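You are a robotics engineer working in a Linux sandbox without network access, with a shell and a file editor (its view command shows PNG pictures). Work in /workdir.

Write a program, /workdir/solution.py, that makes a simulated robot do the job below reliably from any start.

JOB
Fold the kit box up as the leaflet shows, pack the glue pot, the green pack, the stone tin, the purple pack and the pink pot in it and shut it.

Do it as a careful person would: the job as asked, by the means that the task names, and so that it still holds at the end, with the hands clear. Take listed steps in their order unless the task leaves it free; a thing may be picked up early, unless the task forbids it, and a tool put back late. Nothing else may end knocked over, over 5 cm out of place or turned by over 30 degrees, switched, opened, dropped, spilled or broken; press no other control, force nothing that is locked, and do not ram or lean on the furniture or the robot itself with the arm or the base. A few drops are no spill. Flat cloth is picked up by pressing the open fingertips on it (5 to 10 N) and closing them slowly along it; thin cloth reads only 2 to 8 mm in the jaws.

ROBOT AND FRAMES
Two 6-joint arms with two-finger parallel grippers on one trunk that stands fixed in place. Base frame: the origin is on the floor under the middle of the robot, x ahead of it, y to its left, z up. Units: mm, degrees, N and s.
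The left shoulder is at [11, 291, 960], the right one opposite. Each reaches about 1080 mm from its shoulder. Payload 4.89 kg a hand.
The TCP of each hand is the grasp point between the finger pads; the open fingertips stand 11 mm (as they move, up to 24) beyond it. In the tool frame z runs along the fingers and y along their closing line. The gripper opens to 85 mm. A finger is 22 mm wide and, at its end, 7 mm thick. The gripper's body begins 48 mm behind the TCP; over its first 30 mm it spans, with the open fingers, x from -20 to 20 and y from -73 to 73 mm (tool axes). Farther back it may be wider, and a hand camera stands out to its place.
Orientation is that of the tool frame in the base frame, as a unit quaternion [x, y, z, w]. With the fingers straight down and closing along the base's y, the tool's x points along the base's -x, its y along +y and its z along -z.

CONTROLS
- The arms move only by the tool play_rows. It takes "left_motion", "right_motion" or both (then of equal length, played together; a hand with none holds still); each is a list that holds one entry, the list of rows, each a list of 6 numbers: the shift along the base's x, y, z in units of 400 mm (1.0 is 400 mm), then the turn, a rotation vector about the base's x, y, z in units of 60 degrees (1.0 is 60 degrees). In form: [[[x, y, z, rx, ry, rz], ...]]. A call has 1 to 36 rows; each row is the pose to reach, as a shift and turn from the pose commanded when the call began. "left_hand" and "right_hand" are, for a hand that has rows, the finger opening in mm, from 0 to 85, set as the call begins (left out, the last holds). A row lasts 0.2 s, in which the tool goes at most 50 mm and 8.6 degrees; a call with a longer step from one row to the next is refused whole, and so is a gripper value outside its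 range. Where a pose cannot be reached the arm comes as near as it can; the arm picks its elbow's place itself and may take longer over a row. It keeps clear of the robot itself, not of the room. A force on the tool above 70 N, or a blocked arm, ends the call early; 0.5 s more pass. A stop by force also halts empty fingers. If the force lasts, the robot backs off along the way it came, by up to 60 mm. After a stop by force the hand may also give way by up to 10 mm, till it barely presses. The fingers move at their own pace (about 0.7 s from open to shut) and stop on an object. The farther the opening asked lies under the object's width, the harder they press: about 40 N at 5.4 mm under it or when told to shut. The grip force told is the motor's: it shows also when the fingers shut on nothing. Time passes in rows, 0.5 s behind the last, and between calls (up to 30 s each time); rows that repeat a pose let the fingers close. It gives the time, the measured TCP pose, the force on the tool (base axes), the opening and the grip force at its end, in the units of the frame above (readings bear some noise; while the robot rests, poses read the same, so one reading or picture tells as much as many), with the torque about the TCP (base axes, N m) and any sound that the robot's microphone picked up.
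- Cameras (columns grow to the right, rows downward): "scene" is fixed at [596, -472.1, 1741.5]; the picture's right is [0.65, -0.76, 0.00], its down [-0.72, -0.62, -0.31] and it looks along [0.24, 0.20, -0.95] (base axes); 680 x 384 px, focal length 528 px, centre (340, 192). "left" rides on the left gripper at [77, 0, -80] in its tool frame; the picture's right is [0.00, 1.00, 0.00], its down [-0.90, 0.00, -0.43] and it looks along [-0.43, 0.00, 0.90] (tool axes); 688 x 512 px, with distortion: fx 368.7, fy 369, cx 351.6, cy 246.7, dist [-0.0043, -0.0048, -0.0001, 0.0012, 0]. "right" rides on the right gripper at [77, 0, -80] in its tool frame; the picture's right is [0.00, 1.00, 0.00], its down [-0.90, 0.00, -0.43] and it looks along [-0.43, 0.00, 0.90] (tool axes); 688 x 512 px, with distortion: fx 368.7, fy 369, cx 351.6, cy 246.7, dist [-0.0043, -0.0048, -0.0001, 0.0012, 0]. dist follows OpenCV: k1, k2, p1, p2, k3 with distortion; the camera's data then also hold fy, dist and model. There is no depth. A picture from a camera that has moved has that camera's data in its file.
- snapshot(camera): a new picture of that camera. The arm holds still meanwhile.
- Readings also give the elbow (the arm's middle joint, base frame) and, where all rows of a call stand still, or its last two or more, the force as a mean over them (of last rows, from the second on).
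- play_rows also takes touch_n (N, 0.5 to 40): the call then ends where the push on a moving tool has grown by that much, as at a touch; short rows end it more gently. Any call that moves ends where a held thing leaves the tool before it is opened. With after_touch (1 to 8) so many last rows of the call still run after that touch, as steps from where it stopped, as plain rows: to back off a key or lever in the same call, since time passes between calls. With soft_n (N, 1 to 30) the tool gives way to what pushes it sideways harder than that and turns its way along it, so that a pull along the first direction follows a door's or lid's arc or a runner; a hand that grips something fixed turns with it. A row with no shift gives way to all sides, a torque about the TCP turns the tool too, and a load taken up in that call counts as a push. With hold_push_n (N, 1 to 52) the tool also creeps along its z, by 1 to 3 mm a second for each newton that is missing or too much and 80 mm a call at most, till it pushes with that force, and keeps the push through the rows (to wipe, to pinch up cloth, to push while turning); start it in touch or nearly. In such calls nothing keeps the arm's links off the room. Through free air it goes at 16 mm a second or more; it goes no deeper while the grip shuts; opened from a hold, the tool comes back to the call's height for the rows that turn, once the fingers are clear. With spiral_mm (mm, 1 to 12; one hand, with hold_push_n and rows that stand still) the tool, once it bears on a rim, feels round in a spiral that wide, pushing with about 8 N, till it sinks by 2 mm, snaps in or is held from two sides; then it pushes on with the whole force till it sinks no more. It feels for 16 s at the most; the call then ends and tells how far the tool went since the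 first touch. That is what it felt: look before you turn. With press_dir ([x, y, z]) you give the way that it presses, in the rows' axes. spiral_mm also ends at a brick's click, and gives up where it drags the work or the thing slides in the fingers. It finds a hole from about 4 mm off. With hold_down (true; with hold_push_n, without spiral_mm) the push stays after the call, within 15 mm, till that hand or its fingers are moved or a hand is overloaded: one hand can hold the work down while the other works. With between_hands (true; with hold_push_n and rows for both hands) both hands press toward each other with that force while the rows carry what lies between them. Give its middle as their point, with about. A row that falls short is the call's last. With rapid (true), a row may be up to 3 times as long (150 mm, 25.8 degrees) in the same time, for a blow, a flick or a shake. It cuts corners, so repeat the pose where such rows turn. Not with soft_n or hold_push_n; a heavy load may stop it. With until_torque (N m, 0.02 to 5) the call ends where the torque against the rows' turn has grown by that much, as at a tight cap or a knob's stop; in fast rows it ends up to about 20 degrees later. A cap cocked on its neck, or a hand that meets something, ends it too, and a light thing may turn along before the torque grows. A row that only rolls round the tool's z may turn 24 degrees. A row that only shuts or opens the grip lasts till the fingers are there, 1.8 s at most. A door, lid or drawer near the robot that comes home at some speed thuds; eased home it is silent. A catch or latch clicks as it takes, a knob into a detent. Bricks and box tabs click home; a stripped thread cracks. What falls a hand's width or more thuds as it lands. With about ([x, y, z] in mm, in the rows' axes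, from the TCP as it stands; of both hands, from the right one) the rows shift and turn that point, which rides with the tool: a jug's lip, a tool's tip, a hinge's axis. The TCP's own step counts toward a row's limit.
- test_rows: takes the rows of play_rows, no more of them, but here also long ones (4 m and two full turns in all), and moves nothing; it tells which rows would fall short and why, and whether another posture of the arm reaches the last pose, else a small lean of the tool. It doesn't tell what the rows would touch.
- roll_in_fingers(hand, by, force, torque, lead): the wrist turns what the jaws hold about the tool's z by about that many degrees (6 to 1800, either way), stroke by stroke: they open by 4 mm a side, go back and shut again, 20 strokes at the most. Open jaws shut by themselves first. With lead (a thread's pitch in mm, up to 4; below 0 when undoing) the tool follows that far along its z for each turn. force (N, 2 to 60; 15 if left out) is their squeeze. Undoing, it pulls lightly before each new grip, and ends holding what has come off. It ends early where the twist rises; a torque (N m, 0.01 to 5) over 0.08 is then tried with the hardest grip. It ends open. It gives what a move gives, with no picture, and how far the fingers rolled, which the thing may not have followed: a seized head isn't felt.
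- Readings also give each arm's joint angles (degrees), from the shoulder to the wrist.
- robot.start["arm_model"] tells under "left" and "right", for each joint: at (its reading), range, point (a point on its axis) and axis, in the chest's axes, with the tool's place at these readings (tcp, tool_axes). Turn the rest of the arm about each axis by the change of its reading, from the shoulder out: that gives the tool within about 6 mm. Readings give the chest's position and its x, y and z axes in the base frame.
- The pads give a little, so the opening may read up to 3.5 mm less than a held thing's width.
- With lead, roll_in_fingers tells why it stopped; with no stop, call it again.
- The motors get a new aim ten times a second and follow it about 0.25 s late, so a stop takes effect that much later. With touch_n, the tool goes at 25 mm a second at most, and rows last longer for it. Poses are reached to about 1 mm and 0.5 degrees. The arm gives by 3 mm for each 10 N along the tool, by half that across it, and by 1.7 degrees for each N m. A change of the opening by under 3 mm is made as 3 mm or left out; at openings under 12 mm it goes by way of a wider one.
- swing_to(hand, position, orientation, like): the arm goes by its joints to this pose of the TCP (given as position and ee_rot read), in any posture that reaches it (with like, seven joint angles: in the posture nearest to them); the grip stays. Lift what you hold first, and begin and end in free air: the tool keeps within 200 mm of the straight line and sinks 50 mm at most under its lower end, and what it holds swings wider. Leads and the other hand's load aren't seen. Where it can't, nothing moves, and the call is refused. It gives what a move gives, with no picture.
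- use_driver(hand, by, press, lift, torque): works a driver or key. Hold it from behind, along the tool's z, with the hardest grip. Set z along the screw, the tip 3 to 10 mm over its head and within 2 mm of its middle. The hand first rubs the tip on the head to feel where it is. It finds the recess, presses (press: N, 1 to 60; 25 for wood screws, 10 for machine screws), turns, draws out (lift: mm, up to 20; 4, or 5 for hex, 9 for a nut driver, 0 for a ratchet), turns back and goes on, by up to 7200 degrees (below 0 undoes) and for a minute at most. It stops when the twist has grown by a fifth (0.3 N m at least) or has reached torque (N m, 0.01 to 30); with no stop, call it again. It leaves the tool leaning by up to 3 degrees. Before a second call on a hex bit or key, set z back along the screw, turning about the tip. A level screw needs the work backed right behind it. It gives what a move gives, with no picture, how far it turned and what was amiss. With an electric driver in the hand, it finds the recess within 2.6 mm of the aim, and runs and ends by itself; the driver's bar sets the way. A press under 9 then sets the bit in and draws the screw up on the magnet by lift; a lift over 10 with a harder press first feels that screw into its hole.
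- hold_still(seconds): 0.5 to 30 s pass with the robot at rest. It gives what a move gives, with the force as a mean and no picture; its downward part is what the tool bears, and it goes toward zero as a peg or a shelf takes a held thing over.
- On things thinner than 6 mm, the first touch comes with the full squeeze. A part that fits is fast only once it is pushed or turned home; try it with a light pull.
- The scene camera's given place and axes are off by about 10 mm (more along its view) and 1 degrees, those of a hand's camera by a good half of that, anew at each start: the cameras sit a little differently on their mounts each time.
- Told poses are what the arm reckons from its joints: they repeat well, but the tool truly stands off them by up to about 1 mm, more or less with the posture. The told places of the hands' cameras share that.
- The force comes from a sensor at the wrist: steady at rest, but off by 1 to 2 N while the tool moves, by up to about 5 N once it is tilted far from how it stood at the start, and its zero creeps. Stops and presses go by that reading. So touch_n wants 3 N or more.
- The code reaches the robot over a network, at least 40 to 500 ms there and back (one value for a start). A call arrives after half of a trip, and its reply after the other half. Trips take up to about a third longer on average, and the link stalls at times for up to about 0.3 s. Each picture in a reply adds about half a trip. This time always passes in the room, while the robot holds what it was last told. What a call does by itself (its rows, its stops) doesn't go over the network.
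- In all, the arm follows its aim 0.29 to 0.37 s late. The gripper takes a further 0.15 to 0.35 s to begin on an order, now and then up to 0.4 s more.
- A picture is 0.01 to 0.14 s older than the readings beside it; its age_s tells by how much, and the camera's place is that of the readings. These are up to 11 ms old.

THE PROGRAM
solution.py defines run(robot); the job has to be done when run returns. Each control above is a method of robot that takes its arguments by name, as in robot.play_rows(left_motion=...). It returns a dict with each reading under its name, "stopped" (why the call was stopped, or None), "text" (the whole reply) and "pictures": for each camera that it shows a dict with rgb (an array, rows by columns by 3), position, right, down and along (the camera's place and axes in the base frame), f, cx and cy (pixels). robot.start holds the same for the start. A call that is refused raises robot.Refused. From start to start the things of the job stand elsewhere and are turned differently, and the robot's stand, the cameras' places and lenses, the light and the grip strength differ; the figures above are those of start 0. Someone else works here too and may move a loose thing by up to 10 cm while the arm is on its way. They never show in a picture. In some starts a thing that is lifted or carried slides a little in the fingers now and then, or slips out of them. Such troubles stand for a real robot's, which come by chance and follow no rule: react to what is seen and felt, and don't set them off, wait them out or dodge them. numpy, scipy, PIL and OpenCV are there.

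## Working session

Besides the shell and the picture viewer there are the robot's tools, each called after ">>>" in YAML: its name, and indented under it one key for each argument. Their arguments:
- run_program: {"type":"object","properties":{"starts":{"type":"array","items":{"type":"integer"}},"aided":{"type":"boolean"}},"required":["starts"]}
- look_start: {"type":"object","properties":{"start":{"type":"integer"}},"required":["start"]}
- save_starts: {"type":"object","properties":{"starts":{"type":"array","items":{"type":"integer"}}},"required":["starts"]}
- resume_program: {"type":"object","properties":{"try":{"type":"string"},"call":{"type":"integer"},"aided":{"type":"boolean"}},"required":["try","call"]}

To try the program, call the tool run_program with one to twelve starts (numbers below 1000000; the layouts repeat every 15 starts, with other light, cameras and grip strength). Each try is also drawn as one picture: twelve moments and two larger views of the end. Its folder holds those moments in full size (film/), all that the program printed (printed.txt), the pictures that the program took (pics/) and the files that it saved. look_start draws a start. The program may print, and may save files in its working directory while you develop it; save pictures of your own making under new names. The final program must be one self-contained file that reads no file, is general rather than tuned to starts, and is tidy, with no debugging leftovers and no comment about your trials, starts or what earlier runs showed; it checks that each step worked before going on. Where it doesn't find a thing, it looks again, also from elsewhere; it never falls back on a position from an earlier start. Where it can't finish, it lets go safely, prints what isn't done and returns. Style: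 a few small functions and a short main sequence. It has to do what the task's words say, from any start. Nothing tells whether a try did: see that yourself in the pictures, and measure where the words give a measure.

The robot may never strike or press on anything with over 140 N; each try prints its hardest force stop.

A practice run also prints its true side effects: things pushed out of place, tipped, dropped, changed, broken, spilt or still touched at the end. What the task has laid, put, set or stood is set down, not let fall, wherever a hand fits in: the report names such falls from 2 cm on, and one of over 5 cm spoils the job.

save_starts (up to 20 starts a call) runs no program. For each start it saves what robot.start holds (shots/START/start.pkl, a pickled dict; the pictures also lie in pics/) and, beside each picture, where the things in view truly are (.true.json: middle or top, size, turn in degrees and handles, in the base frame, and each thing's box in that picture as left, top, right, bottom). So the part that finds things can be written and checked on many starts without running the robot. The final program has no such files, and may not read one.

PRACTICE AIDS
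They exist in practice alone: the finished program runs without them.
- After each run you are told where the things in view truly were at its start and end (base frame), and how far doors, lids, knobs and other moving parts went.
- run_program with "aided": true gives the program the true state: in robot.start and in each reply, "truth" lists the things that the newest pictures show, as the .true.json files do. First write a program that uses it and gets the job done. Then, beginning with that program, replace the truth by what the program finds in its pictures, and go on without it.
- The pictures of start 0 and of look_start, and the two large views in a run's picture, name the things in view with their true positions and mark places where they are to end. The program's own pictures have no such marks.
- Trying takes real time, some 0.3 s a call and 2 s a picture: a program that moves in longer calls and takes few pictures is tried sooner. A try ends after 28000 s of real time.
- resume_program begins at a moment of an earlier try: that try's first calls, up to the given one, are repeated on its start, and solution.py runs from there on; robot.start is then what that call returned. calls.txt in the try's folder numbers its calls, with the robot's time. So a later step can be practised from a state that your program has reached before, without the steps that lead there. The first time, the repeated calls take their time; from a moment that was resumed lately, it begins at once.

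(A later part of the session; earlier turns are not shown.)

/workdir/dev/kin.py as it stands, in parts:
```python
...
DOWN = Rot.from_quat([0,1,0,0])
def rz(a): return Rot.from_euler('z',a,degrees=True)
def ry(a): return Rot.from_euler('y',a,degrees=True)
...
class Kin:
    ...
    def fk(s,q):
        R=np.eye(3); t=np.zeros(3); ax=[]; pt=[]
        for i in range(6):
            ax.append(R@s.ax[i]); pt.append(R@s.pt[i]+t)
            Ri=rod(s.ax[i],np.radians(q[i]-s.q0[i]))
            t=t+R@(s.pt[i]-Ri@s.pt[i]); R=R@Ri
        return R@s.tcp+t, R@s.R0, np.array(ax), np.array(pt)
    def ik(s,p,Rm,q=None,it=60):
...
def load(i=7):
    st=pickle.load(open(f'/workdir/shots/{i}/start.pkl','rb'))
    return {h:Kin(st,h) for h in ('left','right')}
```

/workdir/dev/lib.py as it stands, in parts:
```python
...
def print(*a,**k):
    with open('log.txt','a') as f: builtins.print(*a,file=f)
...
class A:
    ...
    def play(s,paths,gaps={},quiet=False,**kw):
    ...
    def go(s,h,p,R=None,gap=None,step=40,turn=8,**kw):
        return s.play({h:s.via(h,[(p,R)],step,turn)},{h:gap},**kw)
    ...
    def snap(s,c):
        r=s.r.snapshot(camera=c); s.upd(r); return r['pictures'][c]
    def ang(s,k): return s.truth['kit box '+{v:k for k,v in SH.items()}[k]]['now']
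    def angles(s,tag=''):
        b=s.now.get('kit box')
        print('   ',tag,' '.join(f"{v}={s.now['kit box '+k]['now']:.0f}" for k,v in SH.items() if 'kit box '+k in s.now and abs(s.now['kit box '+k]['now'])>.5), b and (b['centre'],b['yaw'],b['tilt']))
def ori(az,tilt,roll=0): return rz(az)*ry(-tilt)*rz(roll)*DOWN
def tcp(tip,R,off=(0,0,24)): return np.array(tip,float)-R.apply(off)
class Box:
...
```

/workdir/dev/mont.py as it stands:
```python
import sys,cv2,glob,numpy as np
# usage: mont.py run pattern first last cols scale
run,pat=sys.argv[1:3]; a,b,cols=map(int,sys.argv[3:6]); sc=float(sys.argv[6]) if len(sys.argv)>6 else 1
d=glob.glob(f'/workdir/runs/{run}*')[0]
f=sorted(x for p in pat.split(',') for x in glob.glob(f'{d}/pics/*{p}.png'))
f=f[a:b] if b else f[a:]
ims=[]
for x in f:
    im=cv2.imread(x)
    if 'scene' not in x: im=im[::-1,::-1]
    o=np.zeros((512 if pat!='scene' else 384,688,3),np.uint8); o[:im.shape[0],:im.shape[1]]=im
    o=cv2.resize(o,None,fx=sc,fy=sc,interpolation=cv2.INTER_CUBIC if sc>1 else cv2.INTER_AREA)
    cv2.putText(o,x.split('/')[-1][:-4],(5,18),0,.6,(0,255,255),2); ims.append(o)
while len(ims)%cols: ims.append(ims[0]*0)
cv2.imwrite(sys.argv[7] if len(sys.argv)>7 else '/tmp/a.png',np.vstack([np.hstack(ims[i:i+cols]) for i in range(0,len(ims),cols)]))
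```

>>> run_program:
  starts: [7]
  aided: true

```text
start 7: the program ran to its end; ended at 61 s after 53 calls; force stops 0; side effects: kit box is still touched; picture: runs/006_start7/film.png
truly, at the start (base frame, mm): kit box middle [762.0, -203.0, 741.0], turned 178.0 degrees; glue pot middle [957.0, -94.0, 756.0], turned -161.0 degrees; kit box inside top [762.0, -204.0, 742.0], turned 178.0 degrees; green pack middle [986.0, -201.0, 750.0], turned -113.0 degrees; stone tin middle [951.0, -314.0, 750.0], turned 17.0 degrees; purple pack middle [934.0, -426.0, 751.0], turned 91.0 degrees; pink pot middle [998.0, -401.0, 753.0], turned -7.0 degrees; kit box right back ear middle [646.0, -306.0, 741.0], turned to 0.0 degrees (shut 90.0, open 0.0); kit box right lid wing middle [652.0, -412.0, 741.0], turned to 0.0 degrees (shut 90.0, open 0.0); kit box right side middle [649.0, -199.0, 741.0], turned to -0.0 degrees (shut 90.0, open 0.0); kit box right front ear middle [653.0, -92.0, 741.0], turned to -0.0 degrees (shut 90.0, open 0.0); brown tray middle [730.0, 153.0, 751.0], turned -90.0 degrees; kit box inner wall middle [767.0, -38.0, 741.0], turned to -0.0 degrees (shut 90.0, open 0.0); kit box wall top middle [766.0, -67.0, 741.0], turned to -0.0 degrees (shut 90.0, open 0.0); kit box lid middle [755.0, -412.0, 741.0], turned to 0.0 degrees (shut 90.0, open 0.0); kit box back wall middle [758.0, -310.0, 741.0], turned to -0.0 degrees (shut 90.0, open 0.0)
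truly, at the end (base frame, mm): kit box middle [766.0, -203.0, 741.0], turned 178.0 degrees; glue pot middle [957.0, -94.0, 756.0], turned -161.0 degrees; green pack middle [986.0, -201.0, 750.0], turned -113.0 degrees; stone tin middle [951.0, -314.0, 750.0], turned 17.0 degrees; purple pack middle [934.0, -426.0, 751.0], turned 91.0 degrees; pink pot middle [998.0, -401.0, 753.0], turned -7.0 degrees; kit box right side middle [653.0, -199.0, 742.0], turned to 0.8 degrees (shut 90.0, open 0.0); kit box left side middle [879.0, -207.0, 741.0], turned to 0.0 degrees (shut 90.0, open 0.0); kit box front wall middle [770.0, -96.0, 741.0], turned to 0.0 degrees (shut 90.0, open 0.0); kit box left front ear middle [882.0, -100.0, 741.0], turned to 0.0 degrees (shut 90.0, open 0.0); kit box right front ear middle [657.0, -92.0, 742.0], turned to 0.0 degrees (shut 90.0, open 0.0); kit box wall top middle [771.0, -67.0, 741.0], turned to -0.0 degrees (shut 90.0, open 0.0); kit box back wall middle [762.0, -310.0, 741.0], turned to 0.0 degrees (shut 90.0, open 0.0); kit box right back ear middle [650.0, -306.0, 742.0], turned to 0.0 degrees (shut 90.0, open 0.0); kit box left back ear middle [875.0, -313.0, 741.0], turned to 0.0 degrees (shut 90.0, open 0.0); kit box inner wall middle [772.0, -38.0, 741.0], turned to -0.0 degrees (shut 90.0, open 0.0)
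truly, parts that move: kit box right back ear turns from 90 (shut) to 0 (open) degrees: 0 at the start, 0 to 0 on the way, 0 at the end; kit box right lid wing turns from 90 (shut) to 0 (open) degrees: 0 at the start, 0 to 0 on the way, 0 at the end; kit box right side turns from 90 (shut) to 0 (open) degrees: -0 at the start, -0 to 5 on the way, 0.8 at the end; kit box right front ear turns from 90 (shut) to 0 (open) degrees: -0 at the start, -0 to -0 on the way, 0 at the end; kit box inner wall turns from 90 (shut) to 0 (open) degrees: -0 at the start, -0 to -0 on the way, -0 at the end; kit box wall top turns from 90 (shut) to 0 (open) degrees: -0 at the start, -0 to -0 on the way, -0 at the end; kit box lid turns from 90 (shut) to 0 (open) degrees: 0 at the start, 0 to 0 on the way, 0 at the end; kit box back wall turns from 90 (shut) to 0 (open) degrees: -0 at the start, -0 to -0 on the way, 0 at the end
```

```bash
cd /workdir; cut -c1-200 runs/006*/log.txt
```

```text
   1.9 r [ 560. -260.  850.] [559.9, -260.3, 850.1] F [0.2, 0.3, -0.4] g 0.0 33.3  
   5.1 l [ 804.8 -188.   781.8] [804.9, -187.7, 781.8] F [-0.2, 0.5, -0.1] g 0.0 33.4  
   6.6 l [ 804.8 -188.   751.8] [804.6, -187.6, 768.9] F [0.6, 0.5, 0.8] g 0.0 30.9 stopped in row 1 (left hand): the force on the tool changed by as much 
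   7.8 l [ 804.6 -187.6  756.9] [804.5, -187.6, 768.4] F [-4.1, 3.8, 19.1] g 0.0 31.1  
roll 90 pre 2
  10.8 r [ 612.4 -187.8  794. ] [612.2, -187.7, 794.2] F [0.6, -0.1, -0.5] g 0.0 33.0  
  12.0 r [ 612.4 -187.8  764. ] [611.6, -188.1, 764.2] F [0.7, -0.4, 0.0] g 0.0 33.1  
  13.3 r [ 618.4 -188.   764. ] [617.3, -187.8, 764.5] F [0.7, -0.1, 0.4] g 0.0 32.9  
  14.3 r [ 618.5 -188.   766.7] [617.7, -188.2, 767.2] F [0.3, 0.0, -0.3] g 0.0 32.9  
      ([762.0, -203.0, 741.0], 178.0, 0)
  15.4 r [ 618.7 -188.   769.3] [618.2, -187.6, 770.1] F [-0.3, -0.3, -0.8] g 0.0 32.8  
      ([762.0, -203.0, 741.0], 178.0, 0)
  16.6 r [ 619.2 -188.   772.9] [618.6, -187.9, 773.2] F [0.1, -0.6, -0.9] g 0.0 33.4  
      ([762.0, -203.0, 741.0], 178.0, 0)
  17.9 r [ 620.2 -188.   777.2] [619.7, -188.0, 777.4] F [0.2, 0.0, -0.8] g 0.0 32.8  
      ([762.0, -203.0, 741.0], 178.0, 0)
  19.1 r [ 621.5 -188.1  781.4] [620.9, -188.1, 781.8] F [-0.1, 0.0, -0.4] g 0.0 32.9  
      ([762.0, -203.0, 741.0], 178.0, 0)
  20.9 r [ 625.3 -188.2  789.5] [624.6, -188.0, 789.7] F [0.2, 0.0, -1.1] g 0.0 32.8  
      ([762.0, -203.0, 741.0], 178.0, 0)
  22.0 r [ 612.4 -187.8  794. ] [612.1, -187.7, 794.2] F [0.4, -0.5, -0.3] g 0.0 33.4  
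roll 90 pre 4
  22.8 r [ 612.4 -187.8  794. ] [612.0, -187.6, 794.3] F [0.1, -0.4, 0.0] g 0.0 32.2  
  24.1 r [ 612.4 -187.8  764. ] [611.7, -187.5, 764.2] F [0.1, -0.1, 0.0] g 0.0 32.9  
  25.5 r [ 620.4 -188.1  764. ] [619.2, -188.4, 765.3] F [-0.6, -0.3, 2.2] g 0.0 33.1  
  26.6 r [ 620.5 -188.1  766.6] [620.1, -187.9, 766.7] F [0.0, -0.2, 0.0] g 0.0 33.2  
      ([762.0, -203.0, 741.0], 178.0, 0)
  27.6 r [ 620.7 -188.1  769.1] [620.6, -188.2, 769.8] F [-0.6, -1.1, -0.2] g 0.0 32.9  
      ([762.0, -203.0, 741.0], 178.0, 0)
  28.9 r [ 621.2 -188.1  772.5] [620.7, -187.7, 772.8] F [-0.1, -0.7, -0.1] g 0.0 33.2  
      ([762.0, -203.0, 741.0], 178.0, 0)
  30.1 r [ 622.1 -188.1  776.7] [621.2, -188.0, 776.8] F [0.1, -0.6, -0.2] g 0.0 33.2  
      ([762.0, -203.0, 741.0], 178.0, 0)
  31.4 r [ 623.4 -188.2  780.8] [622.8, -188.3, 780.8] F [0.3, -0.8, -0.7] g 0.0 33.6  
      ([762.0, -203.0, 741.0], 178.0, 0)
  33.2 r [ 627.  -188.3  788.5] [626.7, -188.2, 788.8] F [0.2, -0.4, 0.2] g 0.0 32.5  
      ([762.0, -203.0, 741.0], 178.0, 0)
  34.2 r [ 612.4 -187.8  794. ] [612.3, -187.2, 794.7] F [1.0, -0.3, -0.6] g 0.0 33.3  
roll 0 pre 2
  37.3 r [ 611.4 -187.7  794. ] [611.4, -187.8, 794.4] F [0.2, -1.2, -0.9] g 0.0 32.4  
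  38.5 r [ 611.4 -187.7  764. ] [611.1, -187.1, 764.5] F [0.1, 0.0, 0.1] g 0.0 32.7  
  39.8 r [ 617.4 -187.9  764. ] [614.6, -187.7, 764.1] F [-7.5, -0.9, 1.4] g 0.0 30.9  
  40.8 r [ 617.5 -187.9  766.7] [615.0, -188.0, 765.8] F [-7.1, -0.7, -0.5] g 0.0 31.2  
     RS=2 ([763.0, -203.0, 741.0], 178.0, 0)
  41.9 r [ 617.7 -188.   769.3] [615.3, -187.5, 768.7] F [-6.6, -1.1, -1.5] g 0.0 30.7  
     RS=5 ([764.0, -203.0, 741.0], 178.0, 0)
  43.1 r [ 618.2 -188.   772.9] [617.6, -187.7, 773.5] F [0.3, -0.1, -0.8] g 0.0 33.3  
     RS=1 ([764.0, -203.0, 741.0], 178.0, 0)
  44.4 r [ 619.2 -188.   777.2] [618.7, -188.2, 777.0] F [0.1, -0.7, -0.8] g 0.0 33.4  
     RS=1 ([764.0, -203.0, 741.0], 178.0, 0)
  45.6 r [ 620.5 -188.1  781.4] [620.1, -188.2, 782.0] F [0.2, 0.1, -0.6] g 0.0 32.7  
     RS=1 ([764.0, -203.0, 741.0], 178.0, 0)
  47.5 r [ 624.3 -188.2  789.5] [624.1, -188.4, 789.9] F [-0.2, -0.6, -0.2] g 0.0 32.8  
     RS=1 ([764.0, -203.0, 741.0], 178.0, 0)
  48.5 r [ 611.4 -187.7  794. ] [611.5, -188.1, 794.3] F [0.8, 0.8, -0.2] g 0.0 33.1  
roll 0 pre 4
  49.4 r [ 613.4 -187.7  794. ] [613.0, -187.3, 794.8] F [0.2, 0.0, -0.1] g 0.0 33.1  
  50.6 r [ 613.4 -187.7  764. ] [612.7, -187.8, 764.1] F [0.7, -0.2, -0.2] g 0.0 32.9  
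  52.2 r [ 621.4 -188.   764. ] [616.5, -187.4, 764.0] F [-12.9, -0.2, 1.9] g 0.0 30.6  
  53.3 r [ 621.5 -188.   766.6] [617.6, -187.5, 765.8] F [-10.9, -0.9, -0.2] g 0.0 30.7  
     RS=2 ([766.0, -203.0, 741.0], 178.0, 0)
  54.4 r [ 621.7 -188.   769.1] [617.8, -187.7, 767.5] F [-10.1, 0.5, -0.5] g 0.0 31.3  
     RS=4 ([766.0, -203.0, 741.0], 178.0, 0)
  55.6 r [ 622.2 -188.   772.5] [621.9, -188.4, 772.6] F [0.6, 0.0, -0.6] g 0.0 32.8  
     RS=1 ([766.0, -203.0, 741.0], 178.0, 0)
  56.8 r [ 623.1 -188.1  776.7] [622.3, -187.7, 777.6] F [-0.1, -0.3, -0.6] g 0.0 33.1  
     RS=1 ([766.0, -203.0, 741.0], 178.0, 0)
  58.1 r [ 624.4 -188.1  780.8] [623.9, -187.7, 781.1] F [0.1, -0.2, -0.1] g 0.0 33.3  
     RS=1 ([766.0, -203.0, 741.0], 178.0, 0)
  59.9 r [ 628.  -188.2  788.5] [627.5, -188.3, 788.8] F [0.7, 0.0, -1.3] g 0.0 32.9  
     RS=1 ([766.0, -203.0, 741.0], 178.0, 0)
  61.0 r [ 613.4 -187.7  794. ] [613.1, -187.5, 794.4] F [0.3, -0.1, -0.4] g 0.0 32.6  
```

```bash
cd /workdir; cat > solution.py <<'E'
import sys; sys.path.insert(0,'/workdir/dev')
from lib import *
def run(robot):
    a=A(robot); B=Box(a.truth['kit box'])
    RL=ori(-42,25,0)
    a.go('right',[560,-260,850],ori(0,0,90),gap=85)
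    a.go('left',tcp(B(60,10,20),RL),RL,gap=0)
    a.go('left',tcp(B(60,10,-10),RL),RL,touch_n=5)
    a.go('left',a.p['left']+[0,0,-12],step=4)
    a.snap('scene')
    for lean,pre in ((3,2),(3,4),(6,2),(6,4),(12,3)):
        print('lean',lean,'pre',pre)
        B=Box(a.truth['kit box']); RR=B.R*ori(0,lean,90)
        sg=np.sign(RR.apply([0,1,0])@B.R.apply([-1,0,0])); off=(0,sg*42.5,11)
        a.go('right',tcp(B(-144,10,15),RR,off),RR)
        a.go('right',tcp(B(-144,10,-10),RR,off),RR,touch_n=3)
        z=(a.p['right']+RR.apply(off))[2]-740; print('toe height',z)
        a.go('right',tcp(B(-139+pre,10,z),RR,off),RR,step=2)
        pts=[]
        for th in (3,6,10,15,20,25,30):
            t=np.radians(th)
            pts.append((tcp(B(-86-(53-pre)*np.cos(t),10,z+(53-pre)*np.sin(t)*.8),RR,off),RR))
        a.play({'right':pts}); a.angles()
        a.snap('right')
        a.go('right',a.p['right']+[-20,0,5]);a.angles()
        if a.ang('RS')>2:
            a.go('right',tcp(B(-139,10,40),RR,off),RR); a.go('right',tcp(B(-128,10,40),RR,off),RR); a.go('right',tcp(B(-128,10,z+1),RR,off),RR,step=10)
            a.go('right',tcp(B(-128,10,40),RR,off),RR);a.angles()
E
```

```text
(no output)
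```

>>> run_program:
  starts: [7]
  aided: true

```text
start 7: the program ran to its end; ended at 45 s after 35 calls; force stops 0; side effects: kit box is still touched; picture: runs/007_start7/film.png
truly, at the start (base frame, mm): kit box middle [762.0, -203.0, 741.0], turned 178.0 degrees; glue pot middle [957.0, -94.0, 756.0], turned -161.0 degrees; kit box inside top [762.0, -204.0, 742.0], turned 178.0 degrees; green pack middle [986.0, -201.0, 750.0], turned -113.0 degrees; stone tin middle [951.0, -314.0, 750.0], turned 17.0 degrees; purple pack middle [934.0, -426.0, 751.0], turned 91.0 degrees; pink pot middle [998.0, -401.0, 753.0], turned -7.0 degrees; kit box right back ear middle [646.0, -306.0, 741.0], turned to 0.0 degrees (shut 90.0, open 0.0); kit box right lid wing middle [652.0, -412.0, 741.0], turned to 0.0 degrees (shut 90.0, open 0.0); kit box right side middle [649.0, -199.0, 741.0], turned to -0.0 degrees (shut 90.0, open 0.0); kit box right front ear middle [653.0, -92.0, 741.0], turned to -0.0 degrees (shut 90.0, open 0.0); brown tray middle [730.0, 153.0, 751.0], turned -90.0 degrees; kit box inner wall middle [767.0, -38.0, 741.0], turned to -0.0 degrees (shut 90.0, open 0.0); kit box wall top middle [766.0, -67.0, 741.0], turned to -0.0 degrees (shut 90.0, open 0.0); kit box lid middle [755.0, -412.0, 741.0], turned to 0.0 degrees (shut 90.0, open 0.0); kit box back wall middle [758.0, -310.0, 741.0], turned to -0.0 degrees (shut 90.0, open 0.0)
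truly, at the end (base frame, mm): kit box middle [774.0, -205.0, 741.0], turned 177.0 degrees; glue pot middle [957.0, -94.0, 756.0], turned -161.0 degrees; kit box inside top [774.0, -207.0, 743.0], turned 177.0 degrees; green pack middle [986.0, -201.0, 750.0], turned -113.0 degrees; stone tin middle [951.0, -314.0, 750.0], turned 17.0 degrees; purple pack middle [934.0, -426.0, 751.0], turned 91.0 degrees; pink pot middle [998.0, -401.0, 753.0], turned -7.0 degrees; kit box right side middle [662.0, -199.0, 741.0], turned to 0.5 degrees (shut 90.0, open 0.0); kit box left side middle [887.0, -211.0, 741.0], turned to 0.5 degrees (shut 90.0, open 0.0); kit box front wall middle [780.0, -98.0, 741.0], turned to 0.0 degrees (shut 90.0, open 0.0); kit box right front ear middle [668.0, -92.0, 741.0], turned to -0.0 degrees (shut 90.0, open 0.0); kit box left front ear middle [892.0, -104.0, 741.0], turned to 0.0 degrees (shut 90.0, open 0.0); kit box right back ear middle [656.0, -305.0, 741.0], turned to -0.0 degrees (shut 90.0, open 0.0); kit box wall top middle [782.0, -69.0, 741.0], turned to -0.0 degrees (shut 90.0, open 0.0); kit box back wall middle [768.0, -312.0, 741.0], turned to -0.0 degrees (shut 90.0, open 0.0); kit box left back ear middle [880.0, -318.0, 741.0], turned to 0.0 degrees (shut 90.0, open 0.0)
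truly, parts that move: kit box right back ear turns from 90 (shut) to 0 (open) degrees: 0 at the start, 0 to 0 on the way, -0 at the end; kit box right lid wing turns from 90 (shut) to 0 (open) degrees: 0 at the start, 0 to 0 on the way, 0 at the end; kit box right side turns from 90 (shut) to 0 (open) degrees: -0 at the start, -0 to 0.9 on the way, 0.5 at the end; kit box right front ear turns from 90 (shut) to 0 (open) degrees: -0 at the start, -0 to -0 on the way, -0 at the end; kit box inner wall turns from 90 (shut) to 0 (open) degrees: -0 at the start, -0 to -0 on the way, -0 at the end; kit box wall top turns from 90 (shut) to 0 (open) degrees: -0 at the start, -0 to -0 on the way, -0 at the end; kit box lid turns from 90 (shut) to 0 (open) degrees: 0 at the start, 0 to 0 on the way, 0 at the end; kit box back wall turns from 90 (shut) to 0 (open) degrees: -0 at the start, -0 to -0 on the way, -0 at the end
```

```bash
cd /workdir; cut -c1-150 runs/007*/log.txt; python3 dev/mont.py 007 right 1 0 3 .8
```

```text
   3.2 r [ 560. -260.  850.] [560.0, -259.8, 849.4] F [-0.4, -0.2, 0.6] g 85.1 0.1  
   6.3 l [ 814.8 -188.3  781.8] [813.9, -188.1, 782.0] F [0.0, 1.0, 0.5] g 0.0 33.4  
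   7.9 l [ 814.8 -188.3  751.8] [814.7, -188.0, 768.8] F [0.2, 0.3, 0.6] g 0.0 31.0 stopped in row 1 (left hand): the force on the tool changed by as 
   9.1 l [ 814.7 -188.   756.8] [814.6, -187.9, 768.3] F [-4.7, 3.5, 18.2] g 0.0 30.4  
lean 3 pre 2
  10.7 r [ 660.3 -189.4  768.2] [659.7, -189.2, 768.1] F [0.2, -0.1, -0.5] g 85.1 0.1  
  12.3 r [ 660.3 -189.4  743.2] [660.3, -189.2, 752.7] F [-0.1, 0.0, 0.8] g 85.1 0.7 stopped in row 1 (right hand): the force on the tool changed by a
toe height -0.5092030226253428
  13.7 r [ 667.3 -189.7  752.7] [666.2, -189.7, 752.6] F [-2.3, -0.4, 3.0] g 85.1 0.6  
  15.8 r [ 674.1 -189.9  773.1] [674.2, -190.0, 772.7] F [0.9, -0.9, -0.4] g 85.1 0.0  
     RS=1 ([763.0, -203.0, 741.0], 178.0, 0)
  16.7 r [ 654.1 -189.9  778.1] [653.7, -190.0, 778.0] F [0.4, -1.0, 0.0] g 85.1 0.0  
     RS=1 ([763.0, -203.0, 741.0], 178.0, 0)
lean 3 pre 4
  17.6 r [ 661.3 -189.4  768.2] [660.9, -189.4, 767.8] F [0.1, -0.5, 0.1] g 85.1 0.0  
  19.2 r [ 661.3 -189.4  743.2] [660.8, -189.6, 753.1] F [0.5, -0.7, 1.1] g 85.1 0.6 stopped in row 1 (right hand): the force on the tool changed by a
toe height -0.10920302262536552
  20.8 r [ 670.3 -189.8  753.1] [670.7, -189.9, 752.8] F [0.0, -0.4, -1.0] g 85.1 0.1  
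  22.9 r [ 676.8 -190.   772.7] [676.6, -189.8, 771.4] F [-2.5, -0.8, -2.5] g 84.7 0.0  
     RS=1 ([767.0, -204.0, 741.0], 178.0, 0)
  23.8 r [ 656.8 -190.   777.7] [657.4, -189.9, 777.0] F [1.0, -0.3, -0.3] g 85.1 0.1  
     RS=1 ([767.0, -204.0, 741.0], 178.0, 0)
lean 6 pre 2
  24.8 r [ 664.5 -190.4  770.4] [664.9, -190.7, 769.9] F [0.0, -0.1, -0.2] g 85.1 0.1  
  26.4 r [ 664.5 -190.4  745.4] [665.0, -190.7, 754.8] F [0.0, 0.0, 1.0] g 85.1 0.4 stopped in row 1 (right hand): the force on the tool changed by as
toe height -0.5822005379263828
  27.9 r [ 671.5 -190.7  754.8] [671.0, -190.4, 755.2] F [-2.2, -1.0, 2.3] g 85.1 0.7  
  29.9 r [ 678.4 -190.9  775.2] [677.6, -190.7, 774.3] F [-1.9, -1.1, -2.1] g 84.7 0.1  
     RS=1 ([768.0, -204.0, 741.0], 178.0, 0)
  30.9 r [ 658.4 -190.9  780.2] [658.5, -190.4, 780.0] F [0.3, -1.0, -0.5] g 85.1 0.0  
     RS=1 ([768.0, -204.0, 741.0], 178.0, 0)
lean 6 pre 4
  31.7 r [ 665.5 -190.4  770.4] [665.3, -190.4, 770.7] F [0.3, -0.9, -0.1] g 85.1 0.1  
  33.3 r [ 665.5 -190.4  745.4] [665.3, -190.6, 755.2] F [0.2, -0.9, 0.8] g 85.1 0.9 stopped in row 1 (right hand): the force on the tool changed by a
toe height -0.18220053792629187
  35.0 r [ 674.5 -190.7  755.2] [674.9, -190.3, 755.6] F [-0.3, -0.3, 0.0] g 85.1 0.1  
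  37.0 r [ 681.1 -191.   774.8] [679.3, -190.2, 773.0] F [-3.6, 0.0, -4.0] g 84.4 0.1  
      ([771.0, -205.0, 741.0], 177.0, 0)
  38.0 r [ 661.1 -191.   779.8] [661.0, -190.7, 780.7] F [-0.1, -0.9, -0.1] g 85.1 0.1  
      ([772.0, -205.0, 741.0], 177.0, 0)
lean 12 pre 3
  38.9 r [ 668.  -189.5  774.6] [668.3, -189.5, 775.6] F [-0.6, -1.1, -0.4] g 85.1 0.1  
  40.4 r [ 668.  -189.5  749.6] [668.1, -189.6, 760.2] F [0.6, -1.3, 1.1] g 85.1 0.4 stopped in row 1 (right hand): the force on the tool changed by a
toe height 0.6041295321733742
  41.9 r [ 675.9 -190.   760.2] [675.6, -189.6, 760.4] F [-0.6, -1.0, -0.8] g 85.1 0.2  
  43.9 r [ 682.6 -190.3  780.2] [682.4, -189.8, 779.6] F [-0.5, -0.8, -0.2] g 85.1 0.1  
      ([774.0, -205.0, 741.0], 177.0, 0)
  44.9 r [ 662.6 -190.3  785.2] [662.9, -189.7, 784.9] F [0.4, -0.7, -0.9] g 85.1 0.1  
      ([774.0, -205.0, 741.0], 177.0, 0)
```

View /tmp/a.png

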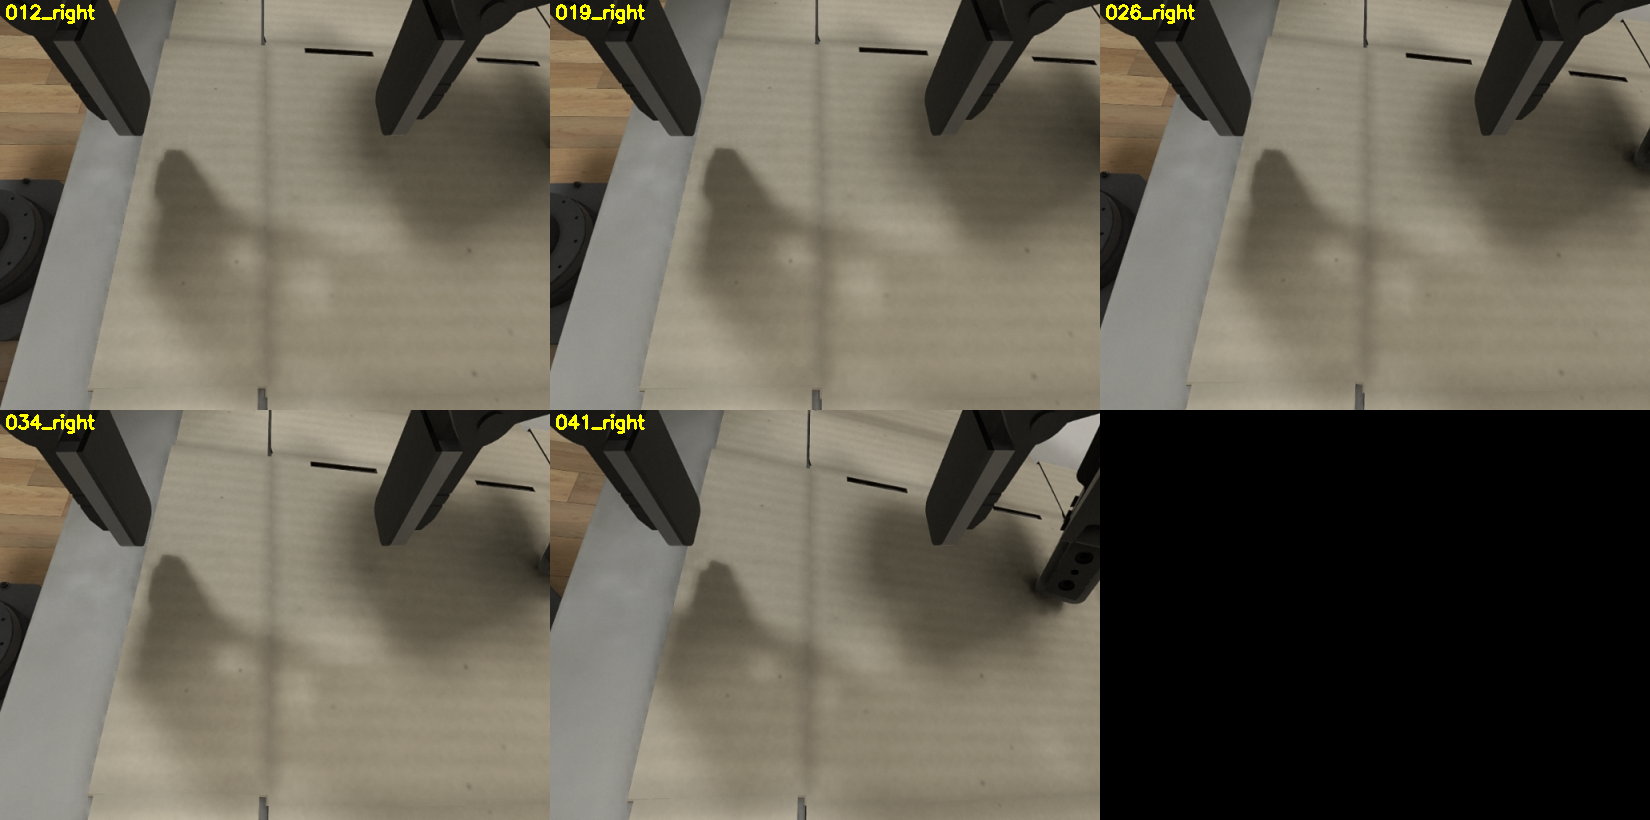

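```bash
cd /workdir; python3 -c "import matplotlib" ; python3 -c "import numba"; python3 -c "import mujoco"; which gcc g++; cat >> dev/kin.py <<'E'
def ori(az,tilt,roll=0): return rz(az)*ry(-tilt)*rz(roll)*DOWN
def seg(a,b,r,d=12):
    a=np.array(a,float); b=np.array(b,float); n=max(2,int(np.linalg.norm(b-a)/d)+2)
    return np.c_[np.linspace(a,b,n),np.full(n,r)]
def tipz(gap):
    s=(42.5-gap/2); dy=37-s+0.0   # spring link 57 long
    return 11+np.sqrt(57.15**2-(dy)**2)-np.sqrt(57.15**2-37**2)
def hand_spheres(gap=0):
    g=gap/2; t=tipz(gap); S=[]
    for sg in (1,-1):
        for x in (-7,0,7):
            S.append(seg((x,sg*(g+3.5),t-3.5),(x,sg*(g+3.5),t-36),3.5,4))
        for x in (-3,3): S.append(seg((x,sg*(g+8),t-10),(x,sg*(g+8),t-36),5,5))
        ko=60+13*gap/85
        for x in (-7,7):
            S.append(seg((x,sg*(g+6),t-44),(x,sg*(g+25),t-50),7,6))
            S.append(seg((x,sg*(g+25),t-50),(x,sg*(ko-7),-62-20*gap/85),7,7))
        for x in (-13,13): S.append(seg((x,sg*(g+6),t-44),(x,sg*13,-80),6.5,7))
        S.append(seg((0,sg*(ko-8),-62-20*gap/85),(0,sg*30,-88),10,8))
        S.append(seg((0,sg*22,-70),(0,sg*22,-85),20,8))
    S.append(seg((0,0,-68),(0,0,-70),20))
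    S.append(seg((0,0,-112),(0,0,-200),38.5))
    for y in (-8,8): S.append(seg((81,y,-86),(85,y,-95),14)); S.append(seg((-47,y,-76),(-47,y,-92),12,8))
    S.append(seg((37,0,-110),(75,0,-92),8))
    return np.vstack(S)
def arm_spheres(k,q,gap=0):
    P,R,ax,pt=k.fk(q); h=hand_spheres(gap); h[:,:3]=h[:,:3]@R.T+P
    z=R[:,2]; W=P-242*z; n=ax[3]*np.sign((W-pt[3])@ax[3]); 
    a5=ax[4]*np.sign((pt[4]-W)@ax[4]); W4=W+99.7*a5; F=W4-127*n
    b=pt[0]; E=pt[2]+n*((F-pt[2])@n)
    S=[seg(W+40*z,W-25*z,42,15),seg(W,W4+25*a5,42,15),seg(W4,F-25*n,42,15),seg(F,E,42,25),seg(E-10*n,E+150*n,60,25),seg(E+131*n,b+138*n,55,30)]
    return h,np.vstack(S)
def gapd(A,B):
    d=np.linalg.norm(A[:,None,:3]-B[None,:,:3],axis=2)-A[:,None,3]-B[None,:,3]
    return d.min()
E
python3 - <<'E'
import sys; sys.path.insert(0,'dev')
from kin import *
K=load(7)
print(tipz(0),tipz(40),tipz(85))
for pl,Rl,pr,Rr,g in [([814.7,-188,768],ori(-42,25),[674,-190,773],ori(-2,3,90),85),([814.7,-188,768],ori(-42,25),[660,-190,768],ori(-2,3,90),85),([814.7,-188,768],ori(-42,25),[679,-190,773],ori(-2,6,90),85)]:
    ql,e=K['left'].ik(pl,Rl.as_matrix()); qr,e2=K['right'].ik(pr,Rr.as_matrix())
    a=arm_spheres(K['left'],ql,0); b=arm_spheres(K['right'],qr,g)
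    print(ql.round(),qr.round(),e,e2,[round(gapd(x,y),1) for x in a for y in b], (b[1][:,1]-b[1][:,3]).min())
P,R,ax,pt=K['right'].fk(qr); print(pt.round(),ax.round(2))
E
```

```text
24.32876019685814 22.7239768951912 11.0
[ 30.  71.  41. 137.  85. -11.] [  9.  38.  99. 140.  91. -79.] 0.057465861896304996 0.004634489976525908 [np.float64(3.6), np.float64(28.4), np.float64(17.8), np.float64(14.3)] -442.1710510957334
[ 30.  71.  41. 137.  85. -11.] [  9.  37. 101. 141.  91. -79.] 0.057465861896304996 0.0033792593246700993 [np.float64(17.4), np.float64(39.1), np.float64(24.6), np.float64(21.1)] -441.93640676146276
[ 30.  71.  41. 137.  85. -11.] [  9.  38. 100. 144.  91. -79.] 0.057465861896304996 0.005335450303034588 [np.float64(0.9), np.float64(32.5), np.float64(19.9), np.float64(16.6)] -441.5049562267205
[[  60. -420.  960.]
 [  38. -284.  960.]
 [ 317. -372. 1295.]
 [ 576. -330. 1004.]
 [ 555. -205. 1004.]
 [ 664. -190.  914.]] [[ 0.    0.    1.  ]
 [-0.16  0.99  0.  ]
 [-0.16  0.99 -0.  ]
 [ 0.16 -0.99  0.  ]
 [-0.98 -0.16 -0.1 ]
 [ 0.1  -0.   -0.99]]Traceback (most recent call last):
  File "<string>", line 1, in <module>
    import matplotlib
ModuleNotFoundError: No module named 'matplotlib'
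Traceback (most recent call last):
  File "<string>", line 1, in <module>
    import numba
ModuleNotFoundError: No module named 'numba'
which: no gcc in (/usr/local/sbin:/usr/local/bin:/usr/sbin:/usr/bin:/sbin:/bin)
which: no g++ in (/usr/local/sbin:/usr/local/bin:/usr/sbin:/usr/bin:/sbin:/bin)
```

```bash
cd /workdir; python3 - <<'E'
import sys; sys.path.insert(0,'dev')
from kin import *
K=load(7)
for az,t,r in [(-70,30,0),(-90,30,0),(-70,30,-90),(-60,35,-60),(-60,35,-90)]:
    Rl=ori(az,t,r); pl=np.array([790,-180,742])-Rl.apply([0,0,26]); pr,Rr,g=[674,-190,773],ori(-2,3,90),85
    ql,e=K['left'].ik(pl,Rl.as_matrix()); qr,e2=K['right'].ik(pr,Rr.as_matrix())
    a=arm_spheres(K['left'],ql,0); b=arm_spheres(K['right'],qr,g)
    print(ql.round(),qr.round(),round(e),[round(gapd(x,y)) for x in a for y in b])
E
sed -i 's/RL=ori(-42,25,0)/RL=ori(-60,35,-60)/; s/B(60,10,/B(30,20,/g' solution.py; sed -i '/^def ori/d' dev/lib.py
```

```text
[ 25.  66.  54. 142.  69. -40.] [  9.  38.  99. 140.  91. -79.] 0 [7, 69, 64, 66]
[ 24.  70.  44. 126.  63. -63.] [  9.  38.  99. 140.  91. -79.] 0 [23, 97, 95, 96]
[  25.   66.   54.  142.   69. -130.] [  9.  38.  99. 140.  91. -79.] 0 [12, 69, 64, 66]
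[ 26.  65.  60. 156.  71. -89.] [  9.  38.  99. 140.  91. -79.] 0 [-2, 64, 55, 61]
[  26.   65.   60.  156.   71. -119.] [  9.  38.  99. 140.  91. -79.] 0 [7, 64, 55, 61]
```

>>> run_program:
  starts: [7]
  aided: true

```text
start 7: the program ran to its end; ended at 47 s after 35 calls; force stops 0; side effects: kit box is still touched; picture: runs/008_start7/film.png
truly, at the start (base frame, mm): kit box middle [762.0, -203.0, 741.0], turned 178.0 degrees; glue pot middle [957.0, -94.0, 756.0], turned -161.0 degrees; kit box inside top [762.0, -204.0, 742.0], turned 178.0 degrees; green pack middle [986.0, -201.0, 750.0], turned -113.0 degrees; stone tin middle [951.0, -314.0, 750.0], turned 17.0 degrees; purple pack middle [934.0, -426.0, 751.0], turned 91.0 degrees; pink pot middle [998.0, -401.0, 753.0], turned -7.0 degrees; kit box right back ear middle [646.0, -306.0, 741.0], turned to 0.0 degrees (shut 90.0, open 0.0); kit box right lid wing middle [652.0, -412.0, 741.0], turned to 0.0 degrees (shut 90.0, open 0.0); kit box right side middle [649.0, -199.0, 741.0], turned to -0.0 degrees (shut 90.0, open 0.0); kit box right front ear middle [653.0, -92.0, 741.0], turned to -0.0 degrees (shut 90.0, open 0.0); brown tray middle [730.0, 153.0, 751.0], turned -90.0 degrees; kit box inner wall middle [767.0, -38.0, 741.0], turned to -0.0 degrees (shut 90.0, open 0.0); kit box wall top middle [766.0, -67.0, 741.0], turned to -0.0 degrees (shut 90.0, open 0.0); kit box lid middle [755.0, -412.0, 741.0], turned to 0.0 degrees (shut 90.0, open 0.0); kit box back wall middle [758.0, -310.0, 741.0], turned to -0.0 degrees (shut 90.0, open 0.0)
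truly, at the end (base frame, mm): kit box middle [771.0, -204.0, 741.0], turned 178.0 degrees; glue pot middle [957.0, -94.0, 756.0], turned -161.0 degrees; kit box inside top [771.0, -206.0, 742.0], turned 178.0 degrees; green pack middle [986.0, -201.0, 750.0], turned -113.0 degrees; stone tin middle [951.0, -314.0, 750.0], turned 17.0 degrees; purple pack middle [934.0, -426.0, 751.0], turned 91.0 degrees; pink pot middle [998.0, -401.0, 753.0], turned -7.0 degrees; kit box right side middle [658.0, -199.0, 742.0], turned to 0.6 degrees (shut 90.0, open 0.0); kit box front wall middle [775.0, -97.0, 741.0], turned to 0.0 degrees (shut 90.0, open 0.0); kit box wall top middle [776.0, -68.0, 741.0], turned to -0.0 degrees (shut 90.0, open 0.0); kit box left side middle [883.0, -209.0, 741.0], turned to 0.0 degrees (shut 90.0, open 0.0); kit box right front ear middle [663.0, -93.0, 742.0], turned to 0.0 degrees (shut 90.0, open 0.0); kit box right back ear middle [654.0, -306.0, 742.0], turned to -0.0 degrees (shut 90.0, open 0.0); kit box left front ear middle [887.0, -102.0, 741.0], turned to 0.0 degrees (shut 90.0, open 0.0); kit box inner wall middle [778.0, -39.0, 741.0], turned to -0.0 degrees (shut 90.0, open 0.0); kit box back wall middle [766.0, -311.0, 741.0], turned to -0.0 degrees (shut 90.0, open 0.0)
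truly, parts that move: kit box right back ear turns from 90 (shut) to 0 (open) degrees: 0 at the start, 0 to 0 on the way, -0 at the end; kit box right lid wing turns from 90 (shut) to 0 (open) degrees: 0 at the start, 0 to 0 on the way, 0 at the end; kit box right side turns from 90 (shut) to 0 (open) degrees: -0 at the start, -0 to 1 on the way, 0.6 at the end; kit box right front ear turns from 90 (shut) to 0 (open) degrees: -0 at the start, -0 to -0 on the way, 0 at the end; kit box inner wall turns from 90 (shut) to 0 (open) degrees: -0 at the start, -0 to -0 on the way, -0 at the end; kit box wall top turns from 90 (shut) to 0 (open) degrees: -0 at the start, -0 to -0 on the way, -0 at the end; kit box lid turns from 90 (shut) to 0 (open) degrees: 0 at the start, 0 to 0 on the way, 0 at the end; kit box back wall turns from 90 (shut) to 0 (open) degrees: -0 at the start, -0 to -0 on the way, -0 at the end
```

```bash
cd /workdir; cut -c1-110 runs/008*/log.txt
```

```text
   3.1 r [ 560. -260.  850.] [560.2, -259.4, 850.0] F [-0.6, -0.2, 0.8] g 85.1 0.1  
   6.9 l [ 785.8 -172.1  779.7] [785.6, -171.6, 779.4] F [0.0, 0.3, 0.9] g 0.0 33.4  
   8.6 l [ 785.8 -172.1  749.7] [785.9, -172.1, 767.0] F [0.1, 0.0, 2.4] g 0.0 33.0 stopped in row 1 (left han
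   9.8 l [ 785.9 -172.1  755. ] [785.6, -171.9, 765.5] F [-4.3, 2.1, 18.3] g 0.0 33.1  
lean 3 pre 2
  12.2 r [ 660.3 -189.4  768.2] [659.9, -189.1, 768.5] F [0.2, -1.1, 0.0] g 85.1 0.0  
  13.8 r [ 660.3 -189.4  743.2] [660.7, -189.6, 752.8] F [0.8, 1.3, 2.2] g 85.1 0.7 stopped in row 1 (right ha
toe height -0.40920302262543373
  15.3 r [ 667.3 -189.7  752.8] [665.9, -190.2, 752.9] F [-2.2, -0.3, 3.0] g 85.1 0.4  
  18.2 r [ 674.1 -189.9  773.2] [674.1, -189.9, 772.8] F [0.2, -1.1, -0.5] g 85.1 0.0  
     RS=1 ([762.0, -203.0, 741.0], 178.0, 0)
  19.1 r [ 654.1 -189.9  778.2] [654.0, -189.8, 778.1] F [1.0, -0.7, -0.2] g 85.1 0.0  
     RS=1 ([762.0, -203.0, 741.0], 178.0, 0)
lean 3 pre 4
  20.0 r [ 660.3 -189.4  768.2] [659.4, -188.9, 767.7] F [0.2, -0.8, 0.6] g 85.1 0.0  
  21.6 r [ 660.3 -189.4  743.2] [659.9, -188.7, 753.1] F [0.8, -0.9, 0.8] g 85.1 0.1 stopped in row 1 (right h
toe height -0.10920302262536552
  23.2 r [ 669.3 -189.8  753.1] [668.4, -190.0, 752.9] F [-1.9, -0.8, 0.2] g 85.1 0.6  
  25.2 r [ 675.8 -190.   772.7] [675.4, -190.1, 771.9] F [0.2, 0.0, -0.8] g 85.1 0.0  
     RS=1 ([765.0, -203.0, 741.0], 178.0, 0)
  26.2 r [ 655.8 -190.   777.7] [655.9, -189.9, 776.9] F [0.4, -0.3, -0.5] g 85.1 0.0  
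     RS=1 ([765.0, -203.0, 741.0], 178.0, 0)
lean 6 pre 2
  27.0 r [ 662.5 -189.4  770.4] [662.8, -189.8, 769.8] F [-0.1, -0.2, 0.4] g 85.1 0.1  
  28.6 r [ 662.5 -189.4  745.4] [662.7, -189.4, 755.1] F [0.2, -0.4, 1.7] g 85.1 0.3 stopped in row 1 (right h
toe height -0.2822005379262009
  30.1 r [ 669.5 -189.7  755.1] [669.4, -189.4, 755.4] F [-0.9, -2.1, 1.1] g 85.1 0.6  
  32.1 r [ 676.4 -189.9  775.5] [676.4, -190.2, 775.6] F [-0.4, -0.6, -0.3] g 85.1 0.1  
     RS=1 ([766.0, -203.0, 741.0], 178.0, 0)
  33.1 r [ 656.4 -189.9  780.5] [655.8, -190.6, 780.8] F [0.0, -0.9, 0.0] g 85.1 0.0  
     RS=1 ([766.0, -203.0, 741.0], 178.0, 0)
lean 6 pre 4
  33.9 r [ 663.5 -189.4  770.4] [663.5, -189.3, 770.2] F [-0.4, -0.5, 0.2] g 85.1 0.0  
  35.5 r [ 663.5 -189.4  745.4] [663.1, -188.9, 755.6] F [0.4, -1.4, 1.4] g 85.1 0.1 stopped in row 1 (right h
toe height 0.21779946207379908
  37.1 r [ 672.5 -189.7  755.6] [672.4, -190.3, 755.6] F [-0.8, -0.7, -0.9] g 85.1 0.3  
  39.2 r [ 679.1 -190.   775.2] [679.2, -190.4, 774.4] F [0.2, -1.0, 0.0] g 85.1 0.1  
     RS=1 ([769.0, -204.0, 741.0], 178.0, 0)
  40.1 r [ 659.1 -190.   780.2] [659.1, -190.4, 779.6] F [0.4, -0.8, -0.3] g 85.1 0.0  
     RS=1 ([769.0, -204.0, 741.0], 178.0, 0)
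lean 12 pre 3
  41.0 r [ 664.7 -190.4  774.6] [665.3, -191.4, 774.1] F [0.5, -1.3, -0.2] g 85.1 0.0  
  42.5 r [ 664.7 -190.4  749.6] [664.9, -191.0, 760.0] F [0.9, -0.7, 1.5] g 85.1 0.4 stopped in row 1 (right h
toe height 0.4041295321733287
  44.0 r [ 672.7 -190.6  760. ] [672.7, -190.8, 760.3] F [-0.9, -0.9, 0.1] g 85.1 0.1  
  46.0 r [ 679.4 -190.9  780. ] [679.4, -190.8, 779.4] F [-0.2, -1.0, -0.3] g 85.1 0.1  
     RS=1 ([771.0, -204.0, 741.0], 178.0, 0)
  47.0 r [ 659.4 -190.9  785. ] [659.8, -190.7, 784.7] F [-0.3, -0.7, -0.8] g 85.1 0.0  
     RS=1 ([771.0, -204.0, 741.0], 178.0, 0)
```

```bash
cd /workdir; cat > solution.py <<'E'
import sys; sys.path.insert(0,'/workdir/dev')
from lib import *
def run(robot):
    a=A(robot); B=Box(a.truth['kit box'])
    a.go('right',[560,-260,850],ori(0,0,90),gap=85)
    a.snap('scene')
    RL=ori(-90,25,0)
    a.go('left',tcp(B(60,40,20),RL),RL,gap=0)
    a.go('left',tcp(B(60,40,-10),RL),RL,touch_n=5)
    a.go('left',a.p['left']+[0,0,-12],step=4)
    for gap,lean,roll,oy in ((85,3,90,42.5),(0,0,90,-4),(0,0,0,0)):
        print(gap,lean,roll)
        B=Box(a.truth['kit box']); RR=B.R*ori(0,lean,roll)
        sg=np.sign(RR.apply([0,1,0])@B.R.apply([-1,0,0])); off=(0,sg*oy,tipz(gap)) if roll else (-8.5,0,24.3)
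        a.go('right',tcp(B(-144,40,15),RR,off),RR,gap=gap)
        a.go('right',tcp(B(-144,40,-10),RR,off),RR,touch_n=3)
        z=(a.p['right']+RR.apply(off))[2]-740; print('toe height',z)
        for pre in (-1,0,1,2,3,4,5):
            r=a.go('right',tcp(B(-139+pre,40,z),RR,off),RR,step=2); print('     ',pre,r['left_position'],r['left_force'],a.truth['kit box']['centre'],a.ang('RS'))
        a.snap('right')
        a.go('right',a.p['right']+[-5,0,15]);a.angles()
E
```

```text
(no output)
```

>>> run_program:
  starts: [7]
  aided: true

```text
start 7: the program ran to its end; ended at 42 s after 38 calls; force stops 0; side effects: kit box is still touched; picture: runs/009_start7/film.png
truly, at the start (base frame, mm): kit box middle [762.0, -203.0, 741.0], turned 178.0 degrees; glue pot middle [957.0, -94.0, 756.0], turned -161.0 degrees; kit box inside top [762.0, -204.0, 742.0], turned 178.0 degrees; green pack middle [986.0, -201.0, 750.0], turned -113.0 degrees; stone tin middle [951.0, -314.0, 750.0], turned 17.0 degrees; purple pack middle [934.0, -426.0, 751.0], turned 91.0 degrees; pink pot middle [998.0, -401.0, 753.0], turned -7.0 degrees; kit box right back ear middle [646.0, -306.0, 741.0], turned to 0.0 degrees (shut 90.0, open 0.0); kit box right lid wing middle [652.0, -412.0, 741.0], turned to 0.0 degrees (shut 90.0, open 0.0); kit box right side middle [649.0, -199.0, 741.0], turned to -0.0 degrees (shut 90.0, open 0.0); kit box right front ear middle [653.0, -92.0, 741.0], turned to -0.0 degrees (shut 90.0, open 0.0); brown tray middle [730.0, 153.0, 751.0], turned -90.0 degrees; kit box inner wall middle [767.0, -38.0, 741.0], turned to -0.0 degrees (shut 90.0, open 0.0); kit box wall top middle [766.0, -67.0, 741.0], turned to -0.0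 degrees (shut 90.0, open 0.0); kit box lid middle [755.0, -412.0, 741.0], turned to 0.0 degrees (shut 90.0, open 0.0); kit box back wall middle [758.0, -310.0, 741.0], turned to -0.0 degrees (shut 90.0, open 0.0)
truly, at the end (base frame, mm): kit box middle [772.0, -204.0, 741.0], turned 177.0 degrees; glue pot middle [957.0, -94.0, 756.0], turned -161.0 degrees; kit box inside top [772.0, -206.0, 743.0], turned 177.0 degrees; green pack middle [986.0, -201.0, 750.0], turned -113.0 degrees; stone tin middle [951.0, -314.0, 750.0], turned 17.0 degrees; purple pack middle [934.0, -426.0, 751.0], turned 91.0 degrees; pink pot middle [998.0, -401.0, 753.0], turned -7.0 degrees; kit box right side middle [660.0, -199.0, 741.0], turned to -0.0 degrees (shut 90.0, open 0.0); kit box front wall middle [777.0, -97.0, 741.0], turned to 0.0 degrees (shut 90.0, open 0.0); kit box left side middle [885.0, -210.0, 741.0], turned to 0.0 degrees (shut 90.0, open 0.0); kit box left front ear middle [890.0, -103.0, 741.0], turned to 0.0 degrees (shut 90.0, open 0.0); kit box right front ear middle [665.0, -92.0, 741.0], turned to 0.0 degrees (shut 90.0, open 0.0); kit box wall top middle [779.0, -68.0, 741.0], turned to -0.0 degrees (shut 90.0, open 0.0); kit box inner wall middle [780.0, -40.0, 741.0], turned to -0.0 degrees (shut 90.0, open 0.0); kit box right back ear middle [654.0, -305.0, 741.0], turned to 0.0 degrees (shut 90.0, open 0.0); kit box back wall middle [767.0, -311.0, 741.0], turned to 0.0 degrees (shut 90.0, open 0.0)
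truly, parts that move: kit box right back ear turns from 90 (shut) to 0 (open) degrees: 0 at the start, 0 to 0 on the way, 0 at the end; kit box right lid wing turns from 90 (shut) to 0 (open) degrees: 0 at the start, 0 to 0 on the way, 0 at the end; kit box right side turns from 90 (shut) to 0 (open) degrees: -0 at the start, -0 to -0 on the way, -0 at the end; kit box right front ear turns from 90 (shut) to 0 (open) degrees: -0 at the start, -0 to -0 on the way, 0 at the end; kit box inner wall turns from 90 (shut) to 0 (open) degrees: -0 at the start, -0 to -0 on the way, -0 at the end; kit box wall top turns from 90 (shut) to 0 (open) degrees: -0 at the start, -0 to -0 on the way, -0 at the end; kit box lid turns from 90 (shut) to 0 (open) degrees: 0 at the start, 0 to 0 on the way, 0 at the end; kit box back wall turns from 90 (shut) to 0 (open) degrees: -0 at the start, -0 to -0 on the way, 0 at the end
```

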